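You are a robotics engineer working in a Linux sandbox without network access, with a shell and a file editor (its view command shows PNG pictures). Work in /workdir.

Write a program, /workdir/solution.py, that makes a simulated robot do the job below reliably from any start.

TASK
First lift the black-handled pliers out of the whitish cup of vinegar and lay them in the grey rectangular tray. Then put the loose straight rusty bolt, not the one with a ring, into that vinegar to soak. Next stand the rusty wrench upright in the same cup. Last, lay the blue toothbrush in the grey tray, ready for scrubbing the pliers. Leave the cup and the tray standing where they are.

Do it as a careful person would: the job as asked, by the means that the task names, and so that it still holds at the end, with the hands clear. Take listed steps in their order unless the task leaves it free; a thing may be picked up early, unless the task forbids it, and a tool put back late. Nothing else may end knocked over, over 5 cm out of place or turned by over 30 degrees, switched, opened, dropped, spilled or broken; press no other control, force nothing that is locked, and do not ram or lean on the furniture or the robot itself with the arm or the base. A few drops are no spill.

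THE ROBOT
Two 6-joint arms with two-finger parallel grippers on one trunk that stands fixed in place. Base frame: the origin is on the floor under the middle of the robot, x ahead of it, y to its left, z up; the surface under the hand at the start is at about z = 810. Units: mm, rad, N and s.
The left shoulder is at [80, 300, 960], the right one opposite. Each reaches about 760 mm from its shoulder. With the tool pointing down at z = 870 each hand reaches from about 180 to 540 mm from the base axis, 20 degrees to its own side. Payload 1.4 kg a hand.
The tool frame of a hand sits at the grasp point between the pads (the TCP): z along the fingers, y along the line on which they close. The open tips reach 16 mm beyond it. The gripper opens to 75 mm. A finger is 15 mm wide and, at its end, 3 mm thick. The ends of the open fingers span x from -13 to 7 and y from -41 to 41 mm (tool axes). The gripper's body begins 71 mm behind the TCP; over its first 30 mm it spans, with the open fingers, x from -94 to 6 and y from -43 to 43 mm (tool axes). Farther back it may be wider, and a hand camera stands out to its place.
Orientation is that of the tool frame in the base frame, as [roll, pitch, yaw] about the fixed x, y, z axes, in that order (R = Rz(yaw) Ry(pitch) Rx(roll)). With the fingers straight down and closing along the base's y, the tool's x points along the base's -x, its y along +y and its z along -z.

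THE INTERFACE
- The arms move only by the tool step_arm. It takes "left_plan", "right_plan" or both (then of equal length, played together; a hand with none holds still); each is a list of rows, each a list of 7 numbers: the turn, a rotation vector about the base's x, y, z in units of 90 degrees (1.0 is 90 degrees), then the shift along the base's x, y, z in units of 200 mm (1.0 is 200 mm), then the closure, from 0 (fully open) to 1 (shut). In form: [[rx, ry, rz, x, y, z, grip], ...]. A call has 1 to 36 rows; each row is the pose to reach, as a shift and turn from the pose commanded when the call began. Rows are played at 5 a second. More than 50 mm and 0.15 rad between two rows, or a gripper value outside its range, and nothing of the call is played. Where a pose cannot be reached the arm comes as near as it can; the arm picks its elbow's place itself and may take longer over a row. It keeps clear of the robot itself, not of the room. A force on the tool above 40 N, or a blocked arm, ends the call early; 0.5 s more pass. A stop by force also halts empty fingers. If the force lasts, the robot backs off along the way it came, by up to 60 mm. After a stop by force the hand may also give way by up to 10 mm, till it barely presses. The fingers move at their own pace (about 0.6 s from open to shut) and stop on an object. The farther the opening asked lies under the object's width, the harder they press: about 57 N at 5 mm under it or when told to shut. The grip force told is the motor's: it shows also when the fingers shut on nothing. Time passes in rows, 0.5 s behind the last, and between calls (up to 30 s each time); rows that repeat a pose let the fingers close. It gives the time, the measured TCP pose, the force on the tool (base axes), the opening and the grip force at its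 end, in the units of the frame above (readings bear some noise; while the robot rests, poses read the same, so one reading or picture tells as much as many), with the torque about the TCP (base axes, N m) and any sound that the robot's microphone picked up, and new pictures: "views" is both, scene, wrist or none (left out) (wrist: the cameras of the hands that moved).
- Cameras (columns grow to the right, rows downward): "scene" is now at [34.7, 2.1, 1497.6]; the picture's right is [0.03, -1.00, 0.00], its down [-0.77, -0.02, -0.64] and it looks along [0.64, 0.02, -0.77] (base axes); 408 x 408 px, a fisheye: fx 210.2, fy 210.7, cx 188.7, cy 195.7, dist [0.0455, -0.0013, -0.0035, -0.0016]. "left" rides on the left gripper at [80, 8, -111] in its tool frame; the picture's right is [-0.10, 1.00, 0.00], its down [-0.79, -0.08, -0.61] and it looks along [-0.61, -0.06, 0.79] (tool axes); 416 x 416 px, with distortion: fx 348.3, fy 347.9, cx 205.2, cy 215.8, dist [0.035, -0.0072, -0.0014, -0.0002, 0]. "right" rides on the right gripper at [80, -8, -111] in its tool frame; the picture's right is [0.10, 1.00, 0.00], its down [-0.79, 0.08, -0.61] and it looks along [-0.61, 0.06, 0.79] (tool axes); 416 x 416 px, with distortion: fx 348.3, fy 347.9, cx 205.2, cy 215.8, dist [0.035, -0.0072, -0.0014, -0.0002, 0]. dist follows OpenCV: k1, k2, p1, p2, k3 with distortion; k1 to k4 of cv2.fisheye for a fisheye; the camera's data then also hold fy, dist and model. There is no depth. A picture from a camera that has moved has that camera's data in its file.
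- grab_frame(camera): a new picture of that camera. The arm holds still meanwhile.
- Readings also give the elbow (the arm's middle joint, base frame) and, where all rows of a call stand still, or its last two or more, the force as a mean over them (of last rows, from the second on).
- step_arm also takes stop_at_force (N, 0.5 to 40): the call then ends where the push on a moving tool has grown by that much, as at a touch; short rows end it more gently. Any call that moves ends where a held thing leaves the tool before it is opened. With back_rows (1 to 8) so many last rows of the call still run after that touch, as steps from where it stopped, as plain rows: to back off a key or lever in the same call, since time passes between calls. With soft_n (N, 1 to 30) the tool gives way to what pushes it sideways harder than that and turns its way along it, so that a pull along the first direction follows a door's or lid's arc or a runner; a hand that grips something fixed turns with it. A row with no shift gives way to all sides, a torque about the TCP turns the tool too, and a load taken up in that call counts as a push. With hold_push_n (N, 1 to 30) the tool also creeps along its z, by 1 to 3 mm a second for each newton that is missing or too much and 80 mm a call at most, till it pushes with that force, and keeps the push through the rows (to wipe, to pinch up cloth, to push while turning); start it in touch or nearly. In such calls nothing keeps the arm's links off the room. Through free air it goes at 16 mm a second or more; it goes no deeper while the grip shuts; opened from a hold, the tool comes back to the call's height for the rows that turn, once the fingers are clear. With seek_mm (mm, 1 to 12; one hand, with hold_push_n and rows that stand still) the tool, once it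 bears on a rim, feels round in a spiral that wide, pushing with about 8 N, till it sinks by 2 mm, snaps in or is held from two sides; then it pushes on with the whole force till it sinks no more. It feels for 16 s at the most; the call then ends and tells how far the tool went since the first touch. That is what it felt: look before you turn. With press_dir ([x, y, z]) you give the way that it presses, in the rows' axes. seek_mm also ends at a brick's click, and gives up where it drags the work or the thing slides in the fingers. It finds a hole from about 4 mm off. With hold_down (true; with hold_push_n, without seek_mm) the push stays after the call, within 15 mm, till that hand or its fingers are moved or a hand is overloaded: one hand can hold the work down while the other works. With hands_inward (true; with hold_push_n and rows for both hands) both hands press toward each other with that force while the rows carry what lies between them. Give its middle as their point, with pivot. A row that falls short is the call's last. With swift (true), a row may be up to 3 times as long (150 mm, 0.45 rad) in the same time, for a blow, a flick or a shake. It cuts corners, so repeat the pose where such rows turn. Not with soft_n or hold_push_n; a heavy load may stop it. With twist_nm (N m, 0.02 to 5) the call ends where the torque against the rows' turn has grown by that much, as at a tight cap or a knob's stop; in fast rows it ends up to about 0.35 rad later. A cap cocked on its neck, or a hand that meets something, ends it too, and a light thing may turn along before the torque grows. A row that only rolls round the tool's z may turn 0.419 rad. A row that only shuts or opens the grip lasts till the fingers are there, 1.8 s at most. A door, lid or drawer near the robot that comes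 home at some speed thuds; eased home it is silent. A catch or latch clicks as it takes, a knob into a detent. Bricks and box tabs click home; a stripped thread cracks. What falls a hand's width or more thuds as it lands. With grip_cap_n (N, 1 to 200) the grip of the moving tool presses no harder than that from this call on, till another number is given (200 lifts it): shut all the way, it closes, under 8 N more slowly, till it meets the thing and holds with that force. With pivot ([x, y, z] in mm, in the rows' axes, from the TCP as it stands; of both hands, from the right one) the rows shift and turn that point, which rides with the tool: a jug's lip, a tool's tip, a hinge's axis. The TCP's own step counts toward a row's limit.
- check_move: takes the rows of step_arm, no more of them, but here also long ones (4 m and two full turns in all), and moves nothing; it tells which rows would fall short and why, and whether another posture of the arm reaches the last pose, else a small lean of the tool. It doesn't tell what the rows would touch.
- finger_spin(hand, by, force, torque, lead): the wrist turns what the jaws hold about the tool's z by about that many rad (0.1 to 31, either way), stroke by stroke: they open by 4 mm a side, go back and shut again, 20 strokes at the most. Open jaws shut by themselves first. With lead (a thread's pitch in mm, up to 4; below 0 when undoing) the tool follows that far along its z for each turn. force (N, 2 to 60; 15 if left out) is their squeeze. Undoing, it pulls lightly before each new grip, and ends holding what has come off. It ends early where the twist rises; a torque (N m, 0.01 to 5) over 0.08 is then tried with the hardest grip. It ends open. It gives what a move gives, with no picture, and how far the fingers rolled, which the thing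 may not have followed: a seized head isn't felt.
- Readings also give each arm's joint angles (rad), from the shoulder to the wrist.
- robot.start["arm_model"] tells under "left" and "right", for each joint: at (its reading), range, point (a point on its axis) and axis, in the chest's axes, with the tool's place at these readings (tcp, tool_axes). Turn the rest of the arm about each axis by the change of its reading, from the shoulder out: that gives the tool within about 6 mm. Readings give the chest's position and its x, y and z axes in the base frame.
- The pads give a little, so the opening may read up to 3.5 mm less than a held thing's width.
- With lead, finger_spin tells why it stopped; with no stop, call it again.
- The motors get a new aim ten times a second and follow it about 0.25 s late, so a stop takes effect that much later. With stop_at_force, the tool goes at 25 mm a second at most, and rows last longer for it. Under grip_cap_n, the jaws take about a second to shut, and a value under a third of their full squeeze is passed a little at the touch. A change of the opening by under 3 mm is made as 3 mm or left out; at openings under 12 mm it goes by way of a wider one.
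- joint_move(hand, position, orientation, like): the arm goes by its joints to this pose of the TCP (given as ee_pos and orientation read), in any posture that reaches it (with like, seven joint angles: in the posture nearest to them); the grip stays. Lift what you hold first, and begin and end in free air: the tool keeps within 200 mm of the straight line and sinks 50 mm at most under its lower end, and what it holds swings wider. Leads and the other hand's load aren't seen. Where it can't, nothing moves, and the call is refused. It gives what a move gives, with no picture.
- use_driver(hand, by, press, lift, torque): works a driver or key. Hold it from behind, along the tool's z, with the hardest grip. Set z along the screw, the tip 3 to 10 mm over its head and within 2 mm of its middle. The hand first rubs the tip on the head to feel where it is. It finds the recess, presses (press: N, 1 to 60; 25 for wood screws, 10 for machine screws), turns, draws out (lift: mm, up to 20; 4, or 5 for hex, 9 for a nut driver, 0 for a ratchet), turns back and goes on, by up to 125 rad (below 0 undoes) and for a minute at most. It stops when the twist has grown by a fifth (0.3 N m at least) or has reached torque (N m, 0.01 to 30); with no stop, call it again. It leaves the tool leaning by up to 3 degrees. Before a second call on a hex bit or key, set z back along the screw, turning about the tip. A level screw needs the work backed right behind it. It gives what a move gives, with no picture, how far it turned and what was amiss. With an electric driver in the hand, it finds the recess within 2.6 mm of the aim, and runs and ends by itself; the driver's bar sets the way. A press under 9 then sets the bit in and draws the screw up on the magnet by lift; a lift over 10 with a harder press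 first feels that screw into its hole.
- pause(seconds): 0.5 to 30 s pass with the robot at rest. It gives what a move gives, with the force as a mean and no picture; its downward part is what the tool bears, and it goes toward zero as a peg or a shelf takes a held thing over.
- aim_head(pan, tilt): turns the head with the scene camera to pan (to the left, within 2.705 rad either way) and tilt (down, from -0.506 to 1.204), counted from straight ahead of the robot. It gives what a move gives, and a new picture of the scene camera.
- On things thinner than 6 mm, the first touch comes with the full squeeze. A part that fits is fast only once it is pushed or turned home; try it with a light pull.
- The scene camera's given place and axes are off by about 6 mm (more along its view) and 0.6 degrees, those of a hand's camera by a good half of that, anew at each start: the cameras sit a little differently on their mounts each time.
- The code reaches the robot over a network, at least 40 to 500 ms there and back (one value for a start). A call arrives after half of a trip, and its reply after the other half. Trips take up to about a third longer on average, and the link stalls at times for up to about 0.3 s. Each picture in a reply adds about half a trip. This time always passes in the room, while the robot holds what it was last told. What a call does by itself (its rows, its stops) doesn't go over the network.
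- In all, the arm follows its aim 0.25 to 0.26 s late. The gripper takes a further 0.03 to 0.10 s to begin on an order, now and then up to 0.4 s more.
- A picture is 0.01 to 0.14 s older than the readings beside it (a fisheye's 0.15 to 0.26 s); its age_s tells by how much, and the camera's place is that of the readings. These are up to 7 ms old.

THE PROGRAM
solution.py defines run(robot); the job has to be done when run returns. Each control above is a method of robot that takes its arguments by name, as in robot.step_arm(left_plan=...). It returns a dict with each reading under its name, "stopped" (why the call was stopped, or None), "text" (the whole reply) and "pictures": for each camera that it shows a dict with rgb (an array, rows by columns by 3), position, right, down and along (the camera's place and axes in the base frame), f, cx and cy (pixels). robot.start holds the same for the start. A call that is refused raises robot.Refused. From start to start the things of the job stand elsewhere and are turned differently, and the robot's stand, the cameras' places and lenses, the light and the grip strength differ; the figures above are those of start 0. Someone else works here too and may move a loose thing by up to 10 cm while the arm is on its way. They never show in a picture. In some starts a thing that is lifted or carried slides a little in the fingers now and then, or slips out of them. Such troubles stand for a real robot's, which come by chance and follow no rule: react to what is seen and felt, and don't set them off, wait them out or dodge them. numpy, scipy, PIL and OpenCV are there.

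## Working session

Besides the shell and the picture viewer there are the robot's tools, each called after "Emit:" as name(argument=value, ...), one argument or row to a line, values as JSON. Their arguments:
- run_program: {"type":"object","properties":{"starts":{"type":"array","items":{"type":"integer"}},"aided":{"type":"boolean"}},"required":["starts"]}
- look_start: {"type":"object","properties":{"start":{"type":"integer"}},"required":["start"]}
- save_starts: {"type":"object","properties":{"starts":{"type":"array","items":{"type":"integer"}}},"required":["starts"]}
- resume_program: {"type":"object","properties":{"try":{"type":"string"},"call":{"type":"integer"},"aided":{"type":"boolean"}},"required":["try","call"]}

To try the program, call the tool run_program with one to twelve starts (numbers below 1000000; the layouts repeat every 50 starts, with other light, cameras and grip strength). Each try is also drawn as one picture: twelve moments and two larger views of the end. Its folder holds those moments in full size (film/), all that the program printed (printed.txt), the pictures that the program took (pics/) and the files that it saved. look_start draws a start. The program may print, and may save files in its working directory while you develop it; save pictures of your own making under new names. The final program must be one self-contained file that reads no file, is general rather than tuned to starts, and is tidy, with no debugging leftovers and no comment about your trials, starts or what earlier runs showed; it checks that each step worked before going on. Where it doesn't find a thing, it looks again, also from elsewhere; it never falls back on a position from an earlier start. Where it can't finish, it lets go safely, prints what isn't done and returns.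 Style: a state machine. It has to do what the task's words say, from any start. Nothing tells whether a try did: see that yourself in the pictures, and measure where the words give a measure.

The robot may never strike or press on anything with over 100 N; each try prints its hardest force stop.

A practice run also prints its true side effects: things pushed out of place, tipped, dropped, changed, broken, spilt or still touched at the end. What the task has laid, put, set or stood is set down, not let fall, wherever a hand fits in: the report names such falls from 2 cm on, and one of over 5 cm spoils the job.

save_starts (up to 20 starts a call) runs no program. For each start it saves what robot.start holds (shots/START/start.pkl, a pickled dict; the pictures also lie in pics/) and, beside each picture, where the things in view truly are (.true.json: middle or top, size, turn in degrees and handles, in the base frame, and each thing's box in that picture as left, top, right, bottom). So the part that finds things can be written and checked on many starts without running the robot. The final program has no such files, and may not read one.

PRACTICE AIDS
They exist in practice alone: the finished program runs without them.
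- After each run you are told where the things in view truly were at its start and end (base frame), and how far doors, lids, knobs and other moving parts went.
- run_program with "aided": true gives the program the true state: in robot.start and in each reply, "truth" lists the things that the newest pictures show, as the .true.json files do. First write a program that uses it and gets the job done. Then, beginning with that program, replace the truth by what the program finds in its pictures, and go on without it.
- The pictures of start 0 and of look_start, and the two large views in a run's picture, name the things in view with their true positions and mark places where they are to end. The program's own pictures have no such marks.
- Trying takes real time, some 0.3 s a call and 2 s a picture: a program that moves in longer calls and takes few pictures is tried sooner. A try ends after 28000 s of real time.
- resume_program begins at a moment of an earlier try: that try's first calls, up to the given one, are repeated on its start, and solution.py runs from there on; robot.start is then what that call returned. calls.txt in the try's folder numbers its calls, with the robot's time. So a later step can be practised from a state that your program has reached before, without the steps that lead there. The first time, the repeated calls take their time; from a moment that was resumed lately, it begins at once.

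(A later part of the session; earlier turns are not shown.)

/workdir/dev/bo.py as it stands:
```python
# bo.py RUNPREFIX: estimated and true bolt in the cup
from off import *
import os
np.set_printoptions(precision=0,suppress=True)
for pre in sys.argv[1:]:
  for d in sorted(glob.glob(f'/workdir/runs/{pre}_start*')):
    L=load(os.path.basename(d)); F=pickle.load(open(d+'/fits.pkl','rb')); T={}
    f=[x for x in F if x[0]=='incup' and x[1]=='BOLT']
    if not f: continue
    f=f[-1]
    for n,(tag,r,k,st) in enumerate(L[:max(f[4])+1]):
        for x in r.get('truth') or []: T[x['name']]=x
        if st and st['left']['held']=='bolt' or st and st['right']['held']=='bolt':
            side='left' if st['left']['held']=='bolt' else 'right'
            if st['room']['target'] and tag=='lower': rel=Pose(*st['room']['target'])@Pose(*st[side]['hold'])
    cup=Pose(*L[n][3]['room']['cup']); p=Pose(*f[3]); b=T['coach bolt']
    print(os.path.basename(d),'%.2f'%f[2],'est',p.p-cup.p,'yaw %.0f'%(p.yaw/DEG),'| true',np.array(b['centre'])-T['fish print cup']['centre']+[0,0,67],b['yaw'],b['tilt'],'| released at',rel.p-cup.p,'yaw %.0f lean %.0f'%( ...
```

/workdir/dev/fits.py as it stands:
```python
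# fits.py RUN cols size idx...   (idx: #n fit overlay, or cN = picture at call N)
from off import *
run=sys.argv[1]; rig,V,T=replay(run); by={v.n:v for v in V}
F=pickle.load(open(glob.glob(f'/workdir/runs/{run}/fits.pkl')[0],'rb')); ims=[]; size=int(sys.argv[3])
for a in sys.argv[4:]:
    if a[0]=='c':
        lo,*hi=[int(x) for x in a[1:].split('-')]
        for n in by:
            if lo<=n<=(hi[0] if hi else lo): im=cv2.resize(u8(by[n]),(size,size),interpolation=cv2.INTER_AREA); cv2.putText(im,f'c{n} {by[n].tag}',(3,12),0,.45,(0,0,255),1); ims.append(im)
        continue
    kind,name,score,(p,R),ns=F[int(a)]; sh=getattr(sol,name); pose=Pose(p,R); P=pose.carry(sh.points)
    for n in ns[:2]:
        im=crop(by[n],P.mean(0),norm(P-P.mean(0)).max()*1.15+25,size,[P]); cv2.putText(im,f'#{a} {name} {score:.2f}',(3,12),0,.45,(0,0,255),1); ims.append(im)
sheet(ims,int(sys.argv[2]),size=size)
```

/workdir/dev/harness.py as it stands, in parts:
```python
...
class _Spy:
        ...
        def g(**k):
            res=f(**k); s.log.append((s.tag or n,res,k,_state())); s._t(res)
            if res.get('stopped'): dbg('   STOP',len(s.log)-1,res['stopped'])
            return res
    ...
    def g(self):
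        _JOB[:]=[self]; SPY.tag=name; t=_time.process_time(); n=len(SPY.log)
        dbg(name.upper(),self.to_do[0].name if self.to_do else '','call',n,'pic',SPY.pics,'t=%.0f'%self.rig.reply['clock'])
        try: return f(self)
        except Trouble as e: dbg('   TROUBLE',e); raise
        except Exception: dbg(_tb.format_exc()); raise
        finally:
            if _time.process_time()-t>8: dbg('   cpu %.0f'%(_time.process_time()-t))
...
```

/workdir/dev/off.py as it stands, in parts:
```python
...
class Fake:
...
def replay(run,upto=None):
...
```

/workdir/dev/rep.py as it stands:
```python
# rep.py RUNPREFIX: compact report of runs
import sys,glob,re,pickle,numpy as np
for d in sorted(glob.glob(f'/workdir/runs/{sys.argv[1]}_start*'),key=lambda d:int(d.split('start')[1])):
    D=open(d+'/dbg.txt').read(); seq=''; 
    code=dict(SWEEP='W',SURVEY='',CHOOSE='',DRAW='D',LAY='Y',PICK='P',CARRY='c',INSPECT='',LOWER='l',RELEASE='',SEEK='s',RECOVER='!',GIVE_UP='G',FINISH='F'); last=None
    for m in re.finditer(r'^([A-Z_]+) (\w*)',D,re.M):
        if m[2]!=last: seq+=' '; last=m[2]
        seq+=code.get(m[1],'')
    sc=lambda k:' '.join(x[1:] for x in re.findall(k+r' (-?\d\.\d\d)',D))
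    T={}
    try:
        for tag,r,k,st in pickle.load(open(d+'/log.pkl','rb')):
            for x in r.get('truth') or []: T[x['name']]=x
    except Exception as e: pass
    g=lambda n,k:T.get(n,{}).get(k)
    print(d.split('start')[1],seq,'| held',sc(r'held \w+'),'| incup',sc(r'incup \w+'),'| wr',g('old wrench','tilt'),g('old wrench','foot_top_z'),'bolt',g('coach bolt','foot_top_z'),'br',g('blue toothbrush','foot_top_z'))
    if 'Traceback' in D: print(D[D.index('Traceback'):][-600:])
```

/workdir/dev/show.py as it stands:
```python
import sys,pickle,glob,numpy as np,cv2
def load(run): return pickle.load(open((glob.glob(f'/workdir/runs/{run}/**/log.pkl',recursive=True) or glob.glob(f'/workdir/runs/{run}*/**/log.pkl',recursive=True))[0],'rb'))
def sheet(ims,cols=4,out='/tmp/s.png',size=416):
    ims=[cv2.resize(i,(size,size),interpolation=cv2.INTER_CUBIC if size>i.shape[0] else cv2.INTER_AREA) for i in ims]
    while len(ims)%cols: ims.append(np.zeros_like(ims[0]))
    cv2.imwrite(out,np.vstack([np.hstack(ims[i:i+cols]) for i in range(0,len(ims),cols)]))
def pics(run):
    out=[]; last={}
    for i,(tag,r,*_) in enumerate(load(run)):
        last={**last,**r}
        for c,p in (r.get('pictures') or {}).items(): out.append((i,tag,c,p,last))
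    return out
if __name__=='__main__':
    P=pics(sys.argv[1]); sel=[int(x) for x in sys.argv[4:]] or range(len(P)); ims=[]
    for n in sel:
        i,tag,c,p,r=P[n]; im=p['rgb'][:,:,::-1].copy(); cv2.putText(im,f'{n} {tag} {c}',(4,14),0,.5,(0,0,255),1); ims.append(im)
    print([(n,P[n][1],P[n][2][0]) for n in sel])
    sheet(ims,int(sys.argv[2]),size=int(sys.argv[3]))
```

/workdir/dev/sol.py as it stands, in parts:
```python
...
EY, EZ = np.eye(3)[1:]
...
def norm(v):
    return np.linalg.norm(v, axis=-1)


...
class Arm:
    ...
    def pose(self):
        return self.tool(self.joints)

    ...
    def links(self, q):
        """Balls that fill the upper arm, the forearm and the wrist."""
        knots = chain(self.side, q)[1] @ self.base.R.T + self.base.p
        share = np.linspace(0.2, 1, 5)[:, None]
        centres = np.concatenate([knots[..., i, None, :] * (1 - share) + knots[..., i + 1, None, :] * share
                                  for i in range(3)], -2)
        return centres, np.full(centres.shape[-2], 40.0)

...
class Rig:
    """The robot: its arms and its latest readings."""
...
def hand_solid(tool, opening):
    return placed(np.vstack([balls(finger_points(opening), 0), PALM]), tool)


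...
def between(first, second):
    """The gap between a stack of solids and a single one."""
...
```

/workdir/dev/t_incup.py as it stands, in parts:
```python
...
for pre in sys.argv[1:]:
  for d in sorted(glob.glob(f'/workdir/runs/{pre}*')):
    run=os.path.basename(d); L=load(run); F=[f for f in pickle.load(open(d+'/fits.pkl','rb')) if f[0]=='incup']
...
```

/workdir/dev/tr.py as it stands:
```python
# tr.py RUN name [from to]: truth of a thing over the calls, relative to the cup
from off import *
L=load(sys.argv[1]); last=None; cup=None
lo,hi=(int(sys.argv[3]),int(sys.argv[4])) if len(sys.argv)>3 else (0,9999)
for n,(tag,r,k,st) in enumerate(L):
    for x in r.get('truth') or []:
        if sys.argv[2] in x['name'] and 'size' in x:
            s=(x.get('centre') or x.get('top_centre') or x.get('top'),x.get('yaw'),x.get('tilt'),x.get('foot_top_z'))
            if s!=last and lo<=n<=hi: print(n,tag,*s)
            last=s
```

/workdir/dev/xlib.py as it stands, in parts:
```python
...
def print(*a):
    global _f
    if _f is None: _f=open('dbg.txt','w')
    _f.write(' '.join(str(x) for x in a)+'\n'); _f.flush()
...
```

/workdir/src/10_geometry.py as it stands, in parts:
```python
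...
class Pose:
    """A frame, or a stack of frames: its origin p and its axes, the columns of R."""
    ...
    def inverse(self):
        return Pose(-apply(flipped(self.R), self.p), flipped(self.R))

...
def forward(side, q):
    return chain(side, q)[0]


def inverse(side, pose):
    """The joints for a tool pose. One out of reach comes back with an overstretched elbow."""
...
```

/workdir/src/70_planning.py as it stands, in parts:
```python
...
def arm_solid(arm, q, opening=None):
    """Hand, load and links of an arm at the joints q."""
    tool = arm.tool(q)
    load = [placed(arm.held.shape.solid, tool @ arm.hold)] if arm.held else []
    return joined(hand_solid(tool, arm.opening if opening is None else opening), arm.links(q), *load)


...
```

Emit:
run_program(
  starts=[1,11,12,14,15,16],
  aided=true,
)

```text
start 1: the program ran to its end; ended at 500 s after 187 calls; force stops 0; side effects: none; picture: runs/017_start1/film.png
truly, at the start (base frame, mm): long-nose pliers middle [623.0, 54.0, 889.0], turned -155.0 degrees; soaking tray middle [541.0, -190.0, 832.0], turned 10.0 degrees; coach bolt middle [495.0, -2.0, 822.0], turned -173.0 degrees; fish print cup middle [612.0, 60.0, 877.0], turned -90.0 degrees; old wrench middle [533.0, 209.0, 814.0], turned -4.0 degrees; blue toothbrush middle [529.0, -366.0, 818.0], turned -153.0 degrees; pliers handle middle [614.0, 78.0, 893.0], turned to -0.0 degrees (shut 0.0, open 42.0); green toothbrush middle [590.0, -600.0, 818.0], turned -70.0 degrees; rinse cup middle [842.0, -250.0, 877.0], turned -60.0 degrees; plain cup middle [832.0, 400.0, 877.0], turned -90.0 degrees
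truly, at the end (base frame, mm): long-nose pliers middle [343.0, -290.0, 815.0], turned 99.0 degrees; soaking tray middle [541.0, -190.0, 832.0], turned 10.0 degrees; coach bolt middle [495.0, -2.0, 822.0], turned -173.0 degrees; fish print cup middle [612.0, 60.0, 877.0], turned -90.0 degrees; old wrench middle [533.0, 209.0, 814.0], turned -4.0 degrees; blue toothbrush middle [529.0, -366.0, 818.0], turned -153.0 degrees; pliers handle middle [369.0, -291.0, 815.0], turned to -0.0 degrees (shut 0.0, open 42.0); green toothbrush middle [590.0, -600.0, 818.0], turned -70.0 degrees
truly, parts that move: pliers handle turns from 0 (shut) to 42 (open) degrees: -0 at the start, -0 to 0.1 on the way, -0 at the end
Trouble in INSPECT: the tray cannot be seen.
Trouble in INSPECT: the tray cannot be seen.
Trouble in INSPECT: the tray cannot be seen.
Trouble in INSPECT: the tray cannot be seen.
Trouble in INSPECT: the tray cannot be seen.
Trouble in INSPECT: the tray cannot be seen.
Trouble in INSPECT: the tray cannot be seen.
Trouble in INSPECT: the tray cannot be seen.
Trouble in INSPECT: the tray cannot be seen.
Trouble in INSPECT: the tray cannot be seen.
Trouble in INSPECT: the tray cannot be seen.
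Not done: the pliers into the tray.
Not done: the bolt into the cup.
Not done: the wrench into the cup.
Not done: the toothbrush into the tray.

start 11: the program ran to its end; ended at 447 s after 175 calls; force stops 0; side effects: none; picture: runs/017_start11/film.png
truly, at the start (base frame, mm): long-nose pliers middle [591.0, 98.0, 889.0], turned -155.0 degrees; soaking tray middle [645.0, -85.0, 832.0], turned 93.0 degrees; coach bolt middle [443.0, -134.0, 822.0], turned 175.0 degrees; fish print cup middle [580.0, 104.0, 877.0], turned -90.0 degrees; old wrench middle [367.0, 134.0, 814.0], turned 159.0 degrees; blue toothbrush middle [441.0, -404.0, 818.0], turned 94.0 degrees; eye bolt middle [620.0, 394.0, 814.0], turned -60.0 degrees; pliers handle middle [582.0, 122.0, 893.0], turned to -0.0 degrees (shut 0.0, open 42.0); hinge middle [633.0, 520.0, 813.0], turned -15.0 degrees; green toothbrush middle [590.0, -600.0, 818.0], turned -70.0 degrees; dry leaf scrap middle [727.0, 175.0, 811.0], turned -90.0 degrees; rinse cup middle [810.0, -206.0, 877.0], turned -60.0 degrees; plain cup middle [800.0, 444.0, 877.0], turned -90.0 degrees
truly, at the end (base frame, mm): long-nose pliers middle [679.0, -101.0, 819.0], turned -87.0 degrees; soaking tray middle [647.0, -85.0, 832.0], turned 93.0 degrees; fish print cup middle [581.0, 104.0, 877.0], turned -90.0 degrees; old wrench middle [587.0, 72.0, 899.0], turned 114.0 degrees; blue toothbrush middle [629.0, -99.0, 822.0], turned 103.0 degrees; green toothbrush middle [590.0, -600.0, 818.0], turned -70.0 degrees; hinge middle [633.0, 520.0, 813.0], turned -15.0 degrees; eye bolt middle [620.0, 394.0, 814.0], turned -60.0 degrees
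truly, parts that move: pliers handle turns from 0 (shut) to 42 (open) degrees: -0 at the start, -0 to -0 on the way, 0 at the end
Done: the pliers into the tray.
Done: the bolt into the cup.
Done: the wrench into the cup.
Done: the toothbrush into the tray.

start 12: the program ran to its end; ended at 472 s after 176 calls; force stops 0; side effects: none; picture: runs/017_start12/film.png
truly, at the start (base frame, mm): long-nose pliers middle [643.0, 154.0, 889.0], turned -155.0 degrees; soaking tray middle [643.0, -113.0, 832.0], turned 80.0 degrees; coach bolt middle [442.0, -1.0, 822.0], turned -61.0 degrees; fish print cup middle [632.0, 160.0, 877.0], turned -90.0 degrees; old wrench middle [369.0, 177.0, 814.0], turned 180.0 degrees; blue toothbrush middle [394.0, -286.0, 818.0], turned -174.0 degrees; green toothbrush middle [590.0, -500.0, 818.0], turned -70.0 degrees
truly, at the end (base frame, mm): long-nose pliers middle [645.0, -134.0, 819.0], turned 82.0 degrees; soaking tray middle [643.0, -113.0, 832.0], turned 80.0 degrees; fish print cup middle [632.0, 160.0, 877.0], turned -90.0 degrees; old wrench middle [667.0, 161.0, 899.0], turned -175.0 degrees; blue toothbrush middle [646.0, -121.0, 831.0], turned -80.0 degrees; green toothbrush middle [590.0, -500.0, 818.0], turned -70.0 degrees
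truly, parts that move: pliers handle turns from 0 (shut) to 42 (open) degrees: -0 at the start, -0 to -0 on the way, 0 at the end
Done: the pliers into the tray.
Done: the bolt into the cup.
Done: the wrench into the cup.
Done: the toothbrush into the tray.

start 14: the program ran to its end; ended at 467 s after 177 calls; force stops 0; side effects: none; picture: runs/017_start14/film.png
truly, at the start (base frame, mm): long-nose pliers middle [591.0, 209.0, 889.0], turned -155.0 degrees; soaking tray middle [574.0, -37.0, 832.0], turned 129.0 degrees; coach bolt middle [379.0, 14.0, 822.0], turned 113.0 degrees; fish print cup middle [580.0, 215.0, 877.0], turned -90.0 degrees; old wrench middle [474.0, 371.0, 814.0], turned -60.0 degrees; soak cup top [580.0, 215.0, 814.0], turned -90.0 degrees; blue toothbrush middle [504.0, -284.0, 818.0], turned 37.0 degrees; green toothbrush middle [590.0, -500.0, 818.0], turned -70.0 degrees; steel scourer middle [720.0, -500.0, 827.0], turned -90.0 degrees
truly, at the end (base frame, mm): long-nose pliers middle [567.0, -21.0, 819.0], turned 131.0 degrees; soaking tray middle [571.0, -38.0, 832.0], turned 130.0 degrees; fish print cup middle [580.0, 215.0, 877.0], turned -91.0 degrees; old wrench middle [549.0, 231.0, 899.0], turned -32.0 degrees; soak cup top [580.0, 215.0, 814.0], turned -91.0 degrees; blue toothbrush middle [551.0, -38.0, 822.0], turned -65.0 degrees; green toothbrush middle [590.0, -500.0, 818.0], turned -70.0 degrees; hinge middle [633.0, 631.0, 813.0], turned -15.0 degrees
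truly, parts that move: pliers handle turns from 0 (shut) to 42 (open) degrees: -0 at the start, -0 to -0 on the way, 0 at the end; dial turns from 0 (shut) to 355 (open) degrees: 0 at the start, 0 to 0 on the way, 0 at the end
Done: the pliers into the tray.
Done: the bolt into the cup.
Trouble in PICK: the fingers closed to 0 mm on the wrench.
Done: the wrench into the cup.
Done: the toothbrush into the tray.

start 15: the program ran to its end; ended at 517 s after 207 calls; force stops 0; side effects: none; picture: runs/017_start15/film.png
truly, at the start (base frame, mm): long-nose pliers middle [655.0, 154.0, 889.0], turned -155.0 degrees; soaking tray middle [721.0, -43.0, 832.0], turned 86.0 degrees; coach bolt middle [415.0, -73.0, 822.0], turned 161.0 degrees; fish print cup middle [644.0, 160.0, 877.0], turned -90.0 degrees; old wrench middle [516.0, 338.0, 814.0], turned -52.0 degrees; blue toothbrush middle [431.0, -241.0, 818.0], turned -134.0 degrees; green toothbrush middle [590.0, -500.0, 818.0], turned -70.0 degrees; pliers handle middle [646.0, 178.0, 893.0], turned to -0.0 degrees (shut 0.0, open 42.0)
truly, at the end (base frame, mm): long-nose pliers middle [733.0, -65.0, 819.0], turned -79.0 degrees; soaking tray middle [721.0, -43.0, 832.0], turned 86.0 degrees; fish print cup middle [644.0, 160.0, 877.0], turned -90.0 degrees; old wrench middle [611.0, 170.0, 899.0], turned -7.0 degrees; blue toothbrush middle [715.0, -51.0, 829.0], turned -94.0 degrees; green toothbrush middle [590.0, -500.0, 818.0], turned -70.0 degrees
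truly, parts that move: pliers handle turns from 0 (shut) to 42 (open) degrees: -0 at the start, -0 to -0 on the way, 0 at the end
Done: the pliers into the tray.
The bolt is hidden from view: let go in the cup, and nowhere else.
Done: the bolt into the cup.
Done: the wrench into the cup.
Done: the toothbrush into the tray.

start 16: the program ran to its end; ended at 337 s after 131 calls; force stops 0; side effects: soak tray was pushed out of place; pliers is still touched; pliers arm is still touched; picture: runs/017_start16/film.png
truly, at the start (base frame, mm): long-nose pliers middle [500.0, 154.0, 889.0], turned -155.0 degrees; soaking tray middle [489.0, -128.0, 832.0], turned 100.0 degrees; coach bolt middle [331.0, -40.0, 822.0], turned 64.0 degrees; fish print cup middle [489.0, 160.0, 877.0], turned -90.0 degrees; old wrench middle [387.0, 313.0, 814.0], turned 160.0 degrees; soak cup top [489.0, 160.0, 814.0], turned -90.0 degrees; blue toothbrush middle [332.0, -209.0, 818.0], turned -75.0 degrees; pliers handle middle [491.0, 178.0, 893.0], turned to -0.0 degrees (shut 0.0, open 42.0); green toothbrush middle [590.0, -500.0, 818.0], turned -70.0 degrees; hinge middle [542.0, 576.0, 813.0], turned -15.0 degrees; rinse cup middle [719.0, -150.0, 877.0], turned -60.0 degrees
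truly, at the end (base frame, mm): long-nose pliers middle [450.0, -381.0, 899.0], turned -124.0 degrees; soaking tray middle [428.0, -304.0, 832.0], turned 37.0 degrees; coach bolt middle [331.0, -40.0, 822.0], turned 64.0 degrees; fish print cup middle [489.0, 160.0, 877.0], turned -90.0 degrees; old wrench middle [387.0, 313.0, 814.0], turned 160.0 degrees; blue toothbrush middle [304.0, -211.0, 818.0], turned -99.0 degrees; pliers handle middle [432.0, -362.0, 905.0], turned to -0.0 degrees (shut 0.0, open 42.0); green toothbrush middle [590.0, -500.0, 818.0], turned -70.0 degrees; steel scourer middle [720.0, -500.0, 827.0], turned -90.0 degrees; eye bolt middle [529.0, 450.0, 814.0], turned -60.0 degrees; hinge middle [542.0, 576.0, 813.0], turned -15.0 degrees; rinse cup middle [719.0, -150.0, 877.0], turned -60.0 degrees
truly, parts that move: pliers handle turns from 0 (shut) to 42 (open) degrees: -0 at the start, -0 to -0 on the way, -0 at the end; dial turns from 0 (shut) to 355 (open) degrees: 0 at the start, 0 to 0 on the way, 0 at the end
Trouble in LOWER: the pliers does not go down.
Trouble in LOWER: the pliers does not go down.
Trouble in LOWER: the pliers does not go down.
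Trouble in CARRY: a move was refused: row 8 steps farther than a row can; nothing moved.
Trouble in CARRY: a move was refused: row 8 steps farther than a row can; nothing moved.
Trouble in CARRY: a move was refused: row 8 steps farther than a row can; nothing moved.
Trouble in CARRY: a move was refused: row 8 steps farther than a row can; nothing moved.
Trouble in CARRY: a move was refused: row 8 steps farther than a row can; nothing moved.
Trouble in CARRY: a move was refused: row 8 steps farther than a row can; nothing moved.
Trouble in CARRY: a move was refused: row 8 steps farther than a row can; nothing moved.
Trouble in CARRY: a move was refused: row 8 steps farther than a row can; nothing moved.
Trouble in GIVE_UP: a move was refused: row 8 steps farther than a row can; nothing moved.
Not done: the pliers into the tray.
Not done: the bolt into the cup.
Not done: the wrench into the cup.
Not done: the toothbrush into the tray.
```

```bash
cd /workdir/dev && OMP_NUM_THREADS=1 python rep.py 017 | cut -c1-230; grep -m12 "TRAY" ../runs/017_start1/dbg.txt | cut -c1-130; echo; sed -n 1,60p ../runs/017_start16/dbg.txt | cut -c1-140 | grep -v "^CHOOSE"; OMP_NUM_THREADS=1 python tr.py 017_start16 "soaking tray"
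```

```text
1  WDYsPc!c!c!cclsPc!c!c!cclsPc!c!c!cclsPc!cGF | held .78 .80 .77 .74 .74 .78 .81 .82 .73 .71 .81 .80 .81 .73 .74 .78 .81 | incup  | wr 1 [808.0, 819.0] bolt [810.0, 834.0] br [810.0, 827.0]
11  WDYsPccls PclsPcls Pccls Pccls F | held .77 .77 .77 .85 .67 .66 .60 .59 | incup .68 .65 | wr 80 [813.0, 985.0] bolt [809.0, 895.0] br [813.0, 832.0]
12  WDYsPccls Pccls Pccls Pcccls F | held .84 .79 .83 .83 .65 .63 .57 .54 .56 | incup .65 .76 | wr 81 [813.0, 986.0] bolt [808.0, 900.0] br [811.0, 850.0]
14  WDYsPcls Pccls P!sPccls Pccls F | held .73 .81 .82 .69 .70 .61 .64 | incup .58 .73 | wr 98 [813.0, 986.0] bolt [810.0, 899.0] br [813.0, 832.0]
15  WDYsPccls PclsW Pccls Pccls F | held .72 .68 .82 .68 .88 .57 .55 | incup .19 .45 .45 .71 | wr 99 [812.0, 986.0] bolt [807.0, 898.0] br [813.0, 846.0]
16  WDYsPccl!cl!ccl!cc!c!c!c!c!c!c!cGF | held .79 .79 .78 .78 .80 .80 | incup  | wr 1 [808.0, 819.0] bolt [810.0, 834.0] br [809.0, 828.0]
   #2 lying TRAY 0.61 [ 544.9 -187.2  810. ] yaw 10 next [0.33, 0.29]
   #12 again TRAY 0.27 [ 542.4 -198.5  810. ] yaw 6 moved [ -2.4 -11.2   0. ] -4.3
   #13 lying TRAY 0.30 [ 541.8 -193.7  810. ] yaw 10 next [0.27, 0.2]
   #15 again TRAY 0.25 [ 542.5 -196.5  810. ] yaw 8 moved [-2.4 -9.3  0. ] -2.1
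   #16 lying TRAY 0.28 [ 542.4 -198.   810. ] yaw 8 next [0.23, 0.22]
   #18 again TRAY 0.25 [ 538.6 -171.3  810. ] yaw 11 moved [-6.3 16.   0. ] 0.2
   #19 lying TRAY 0.34 [ 607.1 -234.3  810. ] yaw 101 next [0.33, 0.29]
   #25 again TRAY 0.27 [ 538.5 -168.5  810. ] yaw 10 moved [-6.4 18.7  0. ] -0.0
   #26 lying TRAY 0.34 [ 542.3 -190.5  810. ] yaw 11 next [0.31, 0.24]
   #28 again TRAY 0.29 [ 541.8 -190.1  810. ] yaw 11 moved [-3.1 -2.9  0. ] 0.4
   #29 lying TRAY 0.33 [ 541.8 -190.   810. ] yaw 11 next [0.33, 0.25]
   #31 again TRAY 0.26 [ 541.3 -194.3  810. ] yaw 8 moved [-3.6 -7.1  0. ] -2.5

SWEEP pliers call 1 pic 0 t=0
   mismatch 0.74
   cpu 9
SURVEY pliers call 39 pic 16 t=71
   #0 lying CUP 0.79 [ 710.5 -142.6  810. ] yaw -11 next [0.68, 0.28]
   #1 handles HANDLES 0.17 [ 733.8 -165.2  886.3] yaw -113 
   #2 handles HANDLES 0.85 [483.3 163.  887.7] yaw -153 
   #3 lying TRAY 0.66 [ 483.2 -123.4  810. ] yaw 101 next [0.38, 0.37]
   #4 handles HANDLES 0.85 [485.2 163.9 887.2] yaw -153 
   #5 lying BOLT 0.99 [324.8 -37.3 818.4] yaw 65 next [0.77, 0.59]
   #6 lying WRENCH 0.83 [375.8 315.3 814. ] yaw 161 next [0.46, 0.36]
   #7 lying BRUSH 0.70 [ 328.5 -212.9  816. ] yaw -76 next [0.66, 0.36]
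   cpu 12
DRAW pliers call 39 pic 16 t=71
   #8 again CUP 0.61 [478.3 166.4 810. ] yaw 20 moved [-0.5  4.   0. ] 13.4
   #9 handles HANDLES 0.91 [485.3 165.8 889.8] yaw -151 
   settle [-1.2  0.1 -2.3] -> [ 0.  -0.2 -1.5] 3
   settle [ 0.5 -0.1  1.3] -> [ 0.5 -0.1  1.3] 0
   closed to 63.3
LAY pliers call 50 pic 18 t=119
   settle [-0.4 -1.2  1. ] -> [-0.4 -1.2  1. ] 0
   settle [ 1.2 -0.8  3.5] -> [ 1.2 -0.8  3.5] 0
SEEK pliers call 57 pic 18 t=146
   #10 lying PLIERS 0.85 [374.9  87.7 815.5] yaw 117 next [0.44, 0.41]
PICK pliers call 59 pic 19 t=149
   grasp IntoTray ('right', 0, array([21.3, 15.7, -2.6]))
   #11 again PLIERS 0.76 [375.5  88.8 815.5] yaw 116 moved [0.5 1.1 0. ] -0.5
   settle [ 0.2 -0.7  0.6] -> [ 0.2 -0.7  0.6] 0
   closed to 19.9
CARRY pliers call 67 pic 20 t=171
   settle [-0.9 -0.6  0.1] -> [-0.9 -0.6  0.1] 0
INSPECT pliers call 69 pic 20 t=182
   #12 held PLIERS 0.79 [ 501.6 -135.5  895.4] yaw -65 slid [ 0.4 -0.4 -1.7] pitch 1 chg 3
   #13 again TRAY 0.61 [ 491.4 -120.2  810. ] yaw 102 moved [8.1 3.2 0. ] 0.9
CARRY pliers call 71 pic 21 t=190
   settle [ -8.7 -12.5   0.6] -> [ -8.6 -12.4   0.6] 4
INSPECT pliers call 76 pic 21 t=201
   #14 held PLIERS 0.79 [ 489.4 -134.6  894.6] yaw 68 slid [-1.8 -0.2  1.6] pitch -0 chg 3
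   #15 again TRAY 0.55 [ 491.  -121.1  810. ] yaw 100 moved [ 5.4 -0.7  0. ] -1.4
LOWER pliers call 77 pic 22 t=201
   TROUBLE the pliers does not go down
RECOVER pliers call 80 pic 22 t=208
CARRY pliers call 80 pic 22 t=208
   settle [-36.3 -79.1 -21.5] -> [-16.1   3.1  -0.4] 4
INSPECT pliers call 86 pic 22 t=223
   #16 held PLIERS 0.78 [ 478.8 -120.1  892.2] yaw 64 slid [0.6 1.4 1.8] pitch 0 chg 3
   #17 again TRAY 0.57 [ 485.6 -123.9  810. ] yaw 100 moved [-1.6 -2.6  0. ] 0.2
LOWER pliers call 88 pic 23 t=229
   TROUBLE the pliers does not go down
RECOVER pliers call 93 pic 23 t=238
CARRY pliers call 94 pic 23 t=240
   settle [-40.9 -92.2 -40.1] -> [-12.7   0.3  -6.4] 4
INSPECT pliers call 100 pic 23 t=252
   #18 held PLIERS 0.78 [ 483.5 -118.6  883.8] yaw 68 slid [ 0.9 -1.9  4. ] pitch -1 chg 6
   #19 again TRAY 0.54 [ 485.2 -123.7  810. ] yaw 101 moved [-0.6  0.3  0. ] 0.7
CARRY pliers call 102 pic 24 t=258
   settle [-35.8 -90.6 -30.4] -> [-13.6   1.4 -12.6] 4
INSPECT pliers call 107 pic 24 t=268
0 start [489.0, -128.0, 832.0] 100.0 0 [810.0, 855.0]
102 carry [488.0, -128.0, 832.0] 100.0 0 [810.0, 855.0]
108 lower [481.0, -134.0, 832.0] 97.0 0 [810.0, 855.0]
109 lower [452.0, -159.0, 833.0] 89.0 0 [810.0, 855.0]
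110 lower [452.0, -158.0, 832.0] 89.0 0 [810.0, 855.0]
111 lower [436.0, -216.0, 832.0] 60.0 0 [810.0, 855.0]
113 recover [432.0, -229.0, 832.0] 57.0 0 [810.0, 855.0]
115 carry [423.0, -293.0, 832.0] 36.0 0 [810.0, 855.0]
116 carry [428.0, -304.0, 832.0] 37.0 0 [810.0, 855.0]
```

```bash
cd /workdir/dev && grep -n -A48 "^JOINT_LOW\|^FOOT" ../src/10_geometry.py | sed -n 1,75p | cut -d- -f2- | cut -c1-130; OMP_NUM_THREADS=1 python - <<'E'
from off import *
np.set_printoptions(precision=2,suppress=True,linewidth=200)
L=load('017_start16')
for n in list(range(68,74))+list(range(76,84))+[107,108,109,110,111]:
    tag,r,k,st=L[n]
    if 'right_ee_pos' not in r: continue
    p=Pose(r['right_ee_pos'],Rotation.from_euler('xyz',r['right_orientation']).as_matrix())
    nxt=L[n+1][3]['right']['command']
    print(n,tag,list(k)[0][:1],len(list(k.values())[0]),'mot',inverse('right',p),'cmd',nxt,'err',np.round(p.p-forward('right',nxt).p),'|',r['text'][:110].replace('\n',' ') if 'short' in r['text'] or 'reach' in r['text'] else '')
print(L[71][1]['text'][:700])
E
```

```text
300, 960)}
SHOULDER, UPPER_ARM, FOREARM, ELBOW_SET, WRIST = 20.0, 264.0, 252.2, 0.2404, 73.1
WRIST_TO_TCP = vec(44.0, 0, 167.3)
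2.4, -1.45, ELBOW_SET + 0.2, -1.49, -1.49, -2.02])
JOINT_HIGH = np.array([2.4, 2.0, 2.95, 1.49, 1.49, 2.02])


def chain(side, q):
    """The tool pose, and the places of shoulder, elbow, wrist pitch and wrist centre."""
    swivel = about(2, q[..., 0])
    bend = q[..., 1] + q[..., 2]
    pitch = swivel @ about(1, bend + q[..., 3])
    shoulder = FOOT[side] + SHOULDER * swivel[..., 0]
    elbow = shoulder + UPPER_ARM * (swivel @ about(1, q[..., 1]))[..., 2]
    wrist = elbow + FOREARM * (swivel @ about(1, bend - ELBOW_SET))[..., 2]
    centre = wrist + WRIST * pitch[..., 2]
    R = pitch @ about(0, q[..., 4]) @ about(2, q[..., 5])
    return Pose(centre + R @ WRIST_TO_TCP, R), np.stack([shoulder, elbow, wrist, centre], -2)


def forward(side, q):
    return chain(side, q)[0]


def inverse(side, pose):
    """The joints for a tool pose. One out of reach comes back with an overstretched elbow."""
    centre = pose.p - pose.R @ WRIST_TO_TCP - FOOT[side]
    swivel = np.arctan2(centre[..., 1], centre[..., 0])
    M = about(2, -swivel) @ pose.R
    pitch = np.arctan2(M[..., 0, 2], M[..., 2, 2]) % (2 * math.pi)
    out = norm(centre[..., :2]) - SHOULDER - WRIST * np.sin(pitch)
    up = centre[..., 2] - WRIST * np.cos(pitch)
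    cosine = (out ** 2 + up ** 2 - UPPER_ARM ** 2 - FOREARM ** 2) / (2 * UPPER_ARM * FOREARM)
    bend = np.arccos(np.clip(cosine, -1, 1))
    shoulder = np.arctan2(out, up) - np.arctan2(FOREARM * np.sin(bend),
                                                UPPER_ARM + FOREARM * np.cos(bend))
    beyond = np.maximum(cosine - 1, 0)
    return np.stack([swivel, shoulder, bend + ELBOW_SET - beyond, pitch - shoulder - bend - ELBOW_SET,
                     -np.arcsin(np.clip(M[..., 1, 2], -1, 1)),
                     np.arctan2(M[..., 1, 0], M[..., 1, 1])], -1)


def bearing(side, point):
    """The direction in which an arm reaches for a point."""
    d = point - FOOT[side]
    return np.arctan2(d[..., 1], d[..., 0])


68 carry r 7 mot [0.3  0.78 1.01 1.25 0.27 1.48] cmd [0.3  0.79 1.   1.25 0.27 1.49] err [-4.  1. -2.] | 
69 inspect l 23 mot [0.3  0.78 1.01 1.25 0.27 1.48] cmd [0.3  0.79 1.   1.25 0.27 1.49] err [-3.  0. -2.] | 
71 carry r 36 mot [ 0.38  0.84  0.91  1.24 -0.18 -0.73] cmd [ 0.4   0.85  0.88  1.24 -0.25 -1.06] err [-12. -15.  -2.] | clock: 197.7 left_ee_pos: [293.8, -124.1, 977.2] left_orientation: [-2.508, 0.656, -2.473] left_contact_force:
72 carry r 3 mot [ 0.38  0.84  0.91  1.24 -0.18 -0.73] cmd [ 0.4   0.86  0.87  1.25 -0.31 -1.33] err [-18. -28.  -2.] | clock: 198.6 left_ee_pos: [293.7, -124.1, 977.2] left_orientation: [-2.508, 0.656, -2.473] left_contact_force:
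73 carry r 3 mot [ 0.38  0.84  0.91  1.24 -0.18 -0.73] cmd [ 0.41  0.87  0.86  1.25 -0.36 -1.59] err [-25. -45.  -3.] | clock: 199.4 left_ee_pos: [293.7, -124.2, 977.1] left_orientation: [-2.508, 0.656, -2.473] left_contact_force:
77 lower r 22 mot [ 0.26  1.04  0.64  1.52 -0.11 -0.06] cmd [ 0.41  0.87  1.02  1.09 -0.28 -1.09] err [-27. -76.  25.] | clock: 203.7 left_ee_pos: [293.4, -124.4, 977.0] left_orientation: [-2.51, 0.656, -2.473] left_contact_force: 
78 lower r 36 mot [ 0.25  1.04  0.65  1.53 -0.1  -0.01] cmd [ 0.38  0.9   0.8   1.32 -0.21 -0.75] err [-20. -60. -19.] | clock: 204.6 left_ee_pos: [293.3, -124.4, 976.9] left_orientation: [-2.51, 0.656, -2.473] left_contact_force: 
79 lower r 14 mot [ 0.31  0.97  0.75  1.41 -0.12 -0.31] cmd [ 0.41  0.84  0.88  1.24 -0.28 -1.09] err [-21. -62. -22.] | 
80 carry l 24 mot [ 0.31  0.97  0.75  1.41 -0.12 -0.31] cmd [ 0.41  0.84  0.88  1.24 -0.28 -1.09] err [-21. -62. -22.] | 
81 carry r 19 mot [ 0.22  1.01  0.74  1.51 -0.1   0.09] cmd [ 0.41  0.84  0.88  1.24 -0.28 -1.11] err [-37. -94. -30.] | clock: 217.2 left_ee_pos: [260.8, 529.0, 1025.8] left_orientation: [-3.121, 0.302, -2.311] left_contact_force:
82 carry r 10 mot [ 0.5   0.65  1.15  1.03 -0.11 -0.64] cmd [ 0.55  0.72  1.    1.04 -0.4  -2.05] err [-38. -96. -33.] | 
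83 carry r 3 mot [ 0.4   0.8   0.96  1.18 -0.22 -0.66] cmd [ 0.46  0.88  0.8   1.22 -0.52 -2.06] err [-38. -95. -24.] | 
108 lower r 21 mot [ 0.19  0.98  0.92  1.41 -0.24  0.19] cmd [ 0.42  0.86  1.    1.08 -0.24 -0.98] err [-59. -81. -16.] | 
109 lower r 36 mot [ 0.    0.94  1.14  1.44 -0.32  0.71] cmd [ 0.32  0.96  0.91  1.24 -0.22 -0.37] err [-61. -84.   1.] | 
110 lower r 27 mot [ 0.19  0.98  0.99  1.47 -0.2   0.19] cmd [ 0.43  0.88  1.1   0.95 -0.24 -0.98] err [-87. -99.  14.] | 
111 lower r 36 mot [ 0.    0.91  1.15  1.43 -0.23  0.75] cmd [ 0.32  0.96  0.8   1.43 -0.19 -0.33] err [-43. -87. -34.] | 
clock: 197.7
left_ee_pos: [293.8, -124.1, 977.2]
left_orientation: [-2.508, 0.656, -2.473]
left_contact_force: [-0.5, 1.7, 0.2]
left_wrist_torque: [0.05, 0.06, -0.06]
left_opening: 75.0
left_grasp_force: 0.2
left_joint angles: [1.223, 0.351, 0.0, 1.6, 0.625, 2.283, 1.456]
left_elbow: [97.9, 195.9, 1207.9]
right_ee_pos: [498.6, -121.9, 905.7]
right_orientation: [3.11, 0.234, -2.018]
right_contact_force: [-6.5, -3.0, -3.1]
right_wrist_torque: [0.03, -0.06, -0.01]
right_opening: 19.9
right_grasp_force: 54.5
right_joint angles: [0.384, 0.845, 0.0, 0.904, 1.241, 1.391, -0.731]
right_elbow: [262.1, -218.9, 1135.2]
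right hand out of reach, approached as far as the arm can: row 32 (row 32: the arm w
```

```bash
cd /workdir/dev && OMP_NUM_THREADS=1 python - <<'E'
from off import *
import re,os,collections
L=load('017_start16')
for n in (71,72,77,81): print(n,L[n][1]['text'].split('right_elbow')[1][22:600],'\n')
print(L[71][1].keys())
C=collections.Counter()
for d in sorted(glob.glob('/workdir/runs/01[567]_start*')):
    for n,(tag,r,k,st) in enumerate(load(os.path.basename(d))):
        t=r['text']
        if 'out of reach' in t:
            for m in set(re.findall(r'row \d+: ([a-z \']+)',t)): C[(os.path.basename(d),tag,m[:60])]+=1
for k,v in C.items(): print(k,v)
E
```

```text
71 .2]
right hand out of reach, approached as far as the arm can: row 32 (row 32: the arm would meet the other arm; short by 3.0 mm and 0.07 rad)
right joints allow a turn about the tool's z of: [2.793, 0.0]
chest position: [-0.0, 0.0, 960.1]
chest axes: [[1.0, 0.0, 0.0], [0.0, 1.0, 0.0], [0.0, 0.0, 1.0]]
head pan, tilt: [-0.15, 1.011] 

72 .2]
right hand out of reach, approached as far as the arm can: row 1 (row 1: the arm would meet the other arm; short by 7.0 mm and 0.14 rad)
right joints allow a turn about the tool's z of: [2.793, 0.0]
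chest position: [-0.0, 0.0, 960.1]
chest axes: [[1.0, 0.0, 0.0], [0.0, 1.0, 0.0], [0.0, 0.0, 1.0]]
head pan, tilt: [-0.15, 1.011] 

77 .0]
right hand out of reach, approached as far as the arm can: row 7 (row 7: joint 4 at its end (1 is at the shoulder); short by 2.0 mm and 0.07 rad)
right joints allow a turn about the tool's z of: [2.094, -2.094]
chest position: [-0.0, 0.0, 960.1]
chest axes: [[1.0, 0.0, 0.0], [0.0, 1.0, 0.0], [0.0, 0.0, 1.0]]
head pan, tilt: [-0.15, 1.011] 

81 .0]
right hand out of reach, approached as far as the arm can: row 5 (row 5: joint 4 at its end (1 is at the shoulder); short by 3.0 mm and 0.07 rad)
right joints allow a turn about the tool's z of: [1.92, -2.094]
chest position: [-0.0, 0.0, 960.1]
chest axes: [[1.0, 0.0, 0.0], [0.0, 1.0, 0.0], [0.0, 0.0, 1.0]]
head pan, tilt: [-0.15, 1.011] 

dict_keys(['stopped', 'text', 'clock', 'left_ee_pos', 'left_orientation', 'left_contact_force', 'left_wrist_torque', 'left_opening', 'left_grasp_force', 'left_joint angles', 'left_elbow', 'right_ee_pos', 'right_orientation', 'right_contact_force', 'right_wrist_torque', 'right_opening', 'right_grasp_force', 'right_joint angles', 'right_elbow', 'right hand out of reach, approached as far as the arm can', "right joints allow a turn about the tool's z of", 'chest position', 'chest axes', 'head pan, tilt', 'truth', 'pictures'])
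('017_start16', 'carry', 'the arm would meet the other arm') 5
('017_start16', 'lower', 'joint ') 5
('017_start16', 'carry', 'joint ') 7
('017_start16', 'recover', 'joint ') 1
```

```bash
cd /workdir/dev && OMP_NUM_THREADS=1 python - <<'E'
from off import *
L=load('017_start16'); rig,V,T=replay('017_start16'); r=L[73][1]; rig.reply=r
a,b=rig.arms['right'],rig.arms['left']; a.held=None
print('gap',sol.between(arm_solid(a,a.joints),arm_solid(b,b.joints)),'hands',sol.between(hand_solid(a.pose,20),hand_solid(b.pose,75)),'links-hand',sol.between(a.links(a.joints),hand_solid(b.pose,75)),sol.between(b.links(b.joints),hand_solid(a.pose,20)),'links',sol.between(a.links(a.joints),b.links(b.joints)))
E
OMP_NUM_THREADS=1 python fits.py 017_start1 3 330 2 12 18 25 28
```

```text
gap 55.01572881749989 hands 131.32003812412506 links-hand 55.01572881749989 242.52167398154495 links 77.44547415621489
```

View /tmp/s.png

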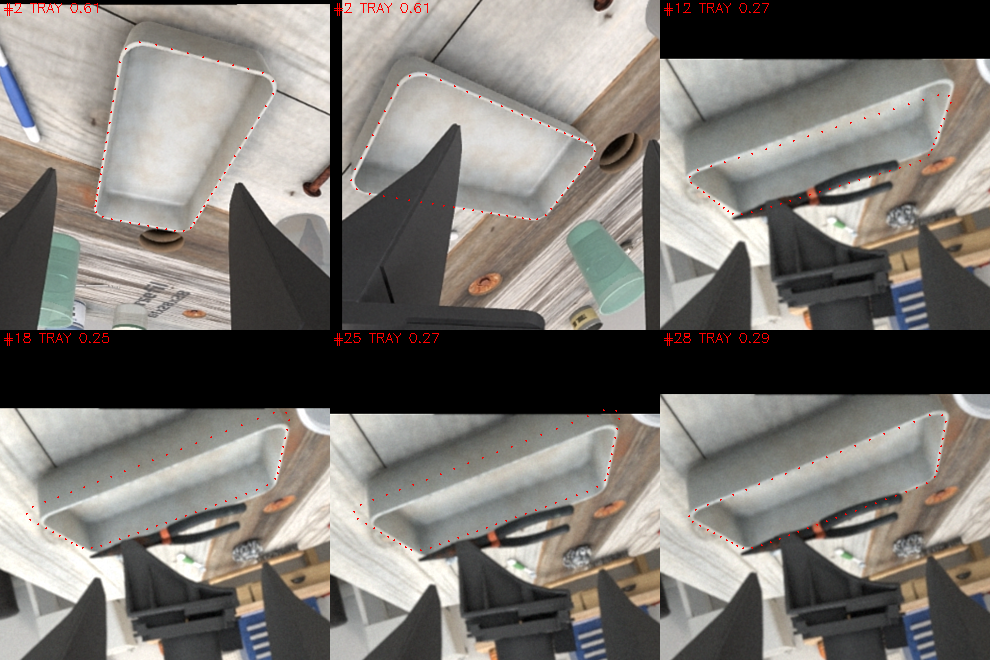

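```bash
cd /workdir/dev && cat > t_dip.py <<'E'
from off import *
import os
rows=[]
for pre in sys.argv[1:]:
  for d in sorted(glob.glob(f'/workdir/runs/{pre}*')):
    run=os.path.basename(d); L=load(run); F=pickle.load(open(d+'/fits.pkl','rb')); rig,V,T=replay(run); by={v.n:v for v in V}; seen=set()
    for i,(kind,name,score,(p,R),ns) in enumerate(F):
        if kind=='again' and name=='TRAY' and F[i-1][0]=='held':
            v=by[ns[0]]; key=tuple(np.round(v.pose.p/20))
            if key in seen: continue
            seen.add(key); e=v.pose.p-p-45*EZ
            rows.append((np.degrees(np.arcsin(e[2]/norm(e))),norm(e),score,F[i-1][2],F[i-1][1][0]))
rows.sort(); print(' | '.join('%.0f° %.0f t%.2f h%.2f%s'%r for r in rows))
E
OMP_NUM_THREADS=1 python t_dip.py 015 016 017; OMP_NUM_THREADS=1 python fits.py 017_start15 3 300 $(grep incup ../runs/017_start15/dbg.txt | grep BOLT | sed 's/ *#\([0-9]*\).*/\1/' | tail -1) c$(grep -m1 -A0 "^SEEK bolt" ../runs/017_start15/dbg.txt | awk '{print $4"-"$4+13}'); OMP_NUM_THREADS=1 python bo.py 017; OMP_NUM_THREADS=1 python -c "
import sys,numpy as np; sys.argv=['x','017']; exec(open('wr.py').read().replace('for pre in','np.set_printoptions(precision=0,suppress=True)\nfor pre in'))"
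```

```text
14° 381 t0.73 h0.56B | 14° 403 t0.67 h0.61B | 14° 380 t0.74 h0.52B | 15° 385 t0.48 h0.49B | 18° 376 t0.83 h0.54B | 19° 364 t0.78 h0.71P | 19° 375 t0.80 h0.60B | 19° 388 t0.23 h0.68P | 20° 345 t0.69 h0.84P | 20° 386 t0.81 h0.68B | 20° 389 t0.73 h0.63B | 20° 365 t0.74 h0.60B | 20° 351 t0.82 h0.77P | 20° 348 t0.74 h0.64P | 21° 348 t0.63 h0.79P | 21° 357 t0.65 h0.54B | 22° 357 t0.61 h0.79P | 22° 365 t0.74 h0.63B | 22° 360 t0.77 h0.57B | 22° 361 t0.67 h0.57B | 22° 348 t0.71 h0.77P | 22° 345 t0.70 h0.84P | 23° 345 t0.53 h0.62P | 23° 346 t0.64 h0.75P | 23° 347 t0.72 h0.75P | 23° 345 t0.46 h0.59P | 24° 374 t0.27 h0.78P | 24° 346 t0.40 h0.83P | 25° 365 t0.48 h0.68B | 25° 374 t0.25 h0.80P | 25° 372 t0.54 h0.78P | 26° 364 t0.57 h0.78P | 26° 347 t0.25 h0.77P | 32° 370 t0.50 h0.73P | 34° 383 t0.63 h0.68P | 38° 377 t0.37 h0.72B | 43° 397 t0.64 h0.72P | 46° 388 t0.79 h0.73P
017_start11 0.68 est [13. -1. 38.] yaw -15 | true [ 7. -1. 42.] -14.0 59 | released at [  9.  -4. 110.] yaw -24 lean 26
017_start12 0.65 est [11. 11. 38.] yaw 75 | true [ 4. 14. 44.] 75.0 74 | released at [  1.  -1. 119.] yaw 38 lean 3
017_start14 0.58 est [10. 12. 38.] yaw 53 | true [12. 13. 45.] 57.0 75 | released at [  7.   6. 120.] yaw 49 lean 10
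017_start15 0.45 est [-10.  -8.  39.] yaw -174 | true [-21. -11.  43.] -164.0 110 | released at [ -3.  -3. 125.] yaw -143 lean 7
017_start11 l end open foot [18. -4.] z2 lean [ 9. -1.] | true mid [33. -8.] (plan [31. -6.]) z10 -> mid [31. -9.] tilt 80 z 899.0
017_start12 l end open foot [22. -1.] z7 lean [8. 0.] | true mid [33. -1.] (plan [34. -1.]) z11 -> mid [35. -2.] tilt 81 z 899.0
017_start14 l end open foot [-17.   4.] z2 lean [-9.  2.] | true mid [-34.   6.] (plan [-31.   7.]) z8 -> mid [-35.   4.] tilt 98 z 899.0
017_start15 l end open foot [-18.   2.] z3 lean [-9.  1.] | true mid [-34.   4.] (plan [-31.   3.]) z9 -> mid [-34.   1.] tilt 99 z 899.0
```

View /tmp/s.png

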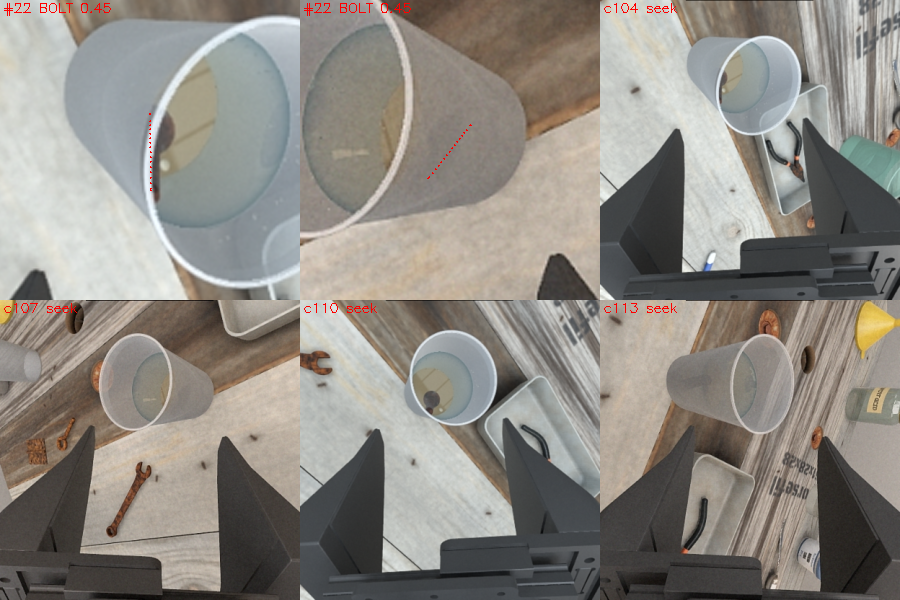

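```bash
cd /workdir/dev && cat > t_gap.py <<'E'
from off import *
import os
rows=[]
for pre in sys.argv[1:]:
  for d in sorted(glob.glob(f'/workdir/runs/{pre}*')):
    run=os.path.basename(d); L=load(run); rig=Rig(Fake(L[0][1])); a,b=rig.arms.values(); g=[]
    for n,(tag,r,k,st) in enumerate(L):
        if 'left_ee_pos' in r:
            rig.reply=r; g.append((round(float(sol.between(arm_solid(a,a.joints),arm_solid(b,b.joints)))),tag))
    rows.append('%s %d %s'%(run[:3]+':'+run[9:],*min(g)))
print(' | '.join(rows))
E
OMP_NUM_THREADS=1 python t_gap.py 015 016 017; grep -A8 "^PICK wrench" ../runs/017_start14/dbg.txt | head -9; OMP_NUM_THREADS=1 python tr.py 017_start14 wrench | head -4; OMP_NUM_THREADS=1 python tr.py 017_start11 "coach bolt" | head -30 | tail -22
```

```text
015:17 47 carry | 015:2 73 lower | 015:3 76 lower | 015:4 49 lower | 015:8 73 lower | 015:9 83 draw | 016:10 69 carry | 016:17 54 release | 016:3 69 lower | 016:4 60 lower | 016:6 72 lower | 016:7 79 inspect | 017:1 61 carry | 017:11 62 lower | 017:12 48 lower | 017:14 72 inspect | 017:15 50 release | 017:16 41 carry
PICK wrench call 111 pic 27 t=289
   grasp IntoCup ('left', 1, array([-52.7,  -6.8,  -0.8]))
   #22 again WRENCH 0.86 [470.4 362.2 814. ] yaw -61 moved [ 0.9 -0.9  0. ] -0.8
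   settle [ 0.   0.5 -0.3] -> [ 0.   0.5 -0.3] 0
   closed to 0.0
   TROUBLE the fingers closed to 0 mm on the wrench
RECOVER wrench call 118 pic 28 t=310
SEEK wrench call 120 pic 28 t=313
   #23 lying WRENCH 0.83 [489.  413.2 814. ] yaw -63 next [0.31, 0.27]
0 start [474.0, 371.0, 814.0] -60.0 1 [808.0, 819.0]
115 pick [494.0, 418.0, 814.0] -62.0 1 [808.0, 819.0]
129 pick [494.0, 418.0, 814.0] -62.0 1 [809.0, 819.0]
130 pick [494.0, 417.0, 860.0] -62.0 1 [854.0, 865.0]
0 start [443.0, -134.0, 822.0] 175.0 0 [810.0, 834.0]
88 pick [444.0, -129.0, 822.0] 173.0 15 [807.0, 837.0]
89 pick [444.0, -136.0, 870.0] 173.0 17 [855.0, 884.0]
90 carry [344.0, 15.0, 872.0] -93.0 14 [858.0, 887.0]
93 lower [343.0, 15.0, 822.0] -92.0 14 [807.0, 837.0]
95 release [342.0, 15.0, 822.0] -92.0 18 [806.0, 837.0]
105 pick [336.0, 16.0, 822.0] -92.0 25 [806.0, 838.0]
106 pick [340.0, 15.0, 869.0] -92.0 26 [853.0, 885.0]
107 carry [583.0, 100.0, 1009.0] -29.0 71 [964.0, 1054.0]
108 inspect [582.0, 100.0, 1006.0] -28.0 71 [960.0, 1051.0]
109 inspect [582.0, 100.0, 1005.0] -28.0 71 [960.0, 1050.0]
111 lower [582.0, 100.0, 963.0] -28.0 70 [918.0, 1008.0]
112 lower [582.0, 100.0, 923.0] -28.0 71 [877.0, 968.0]
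113 release [580.0, 101.0, 920.0] -28.0 70 [875.0, 965.0]
114 release [588.0, 103.0, 852.0] -14.0 59 [809.0, 895.0]
```

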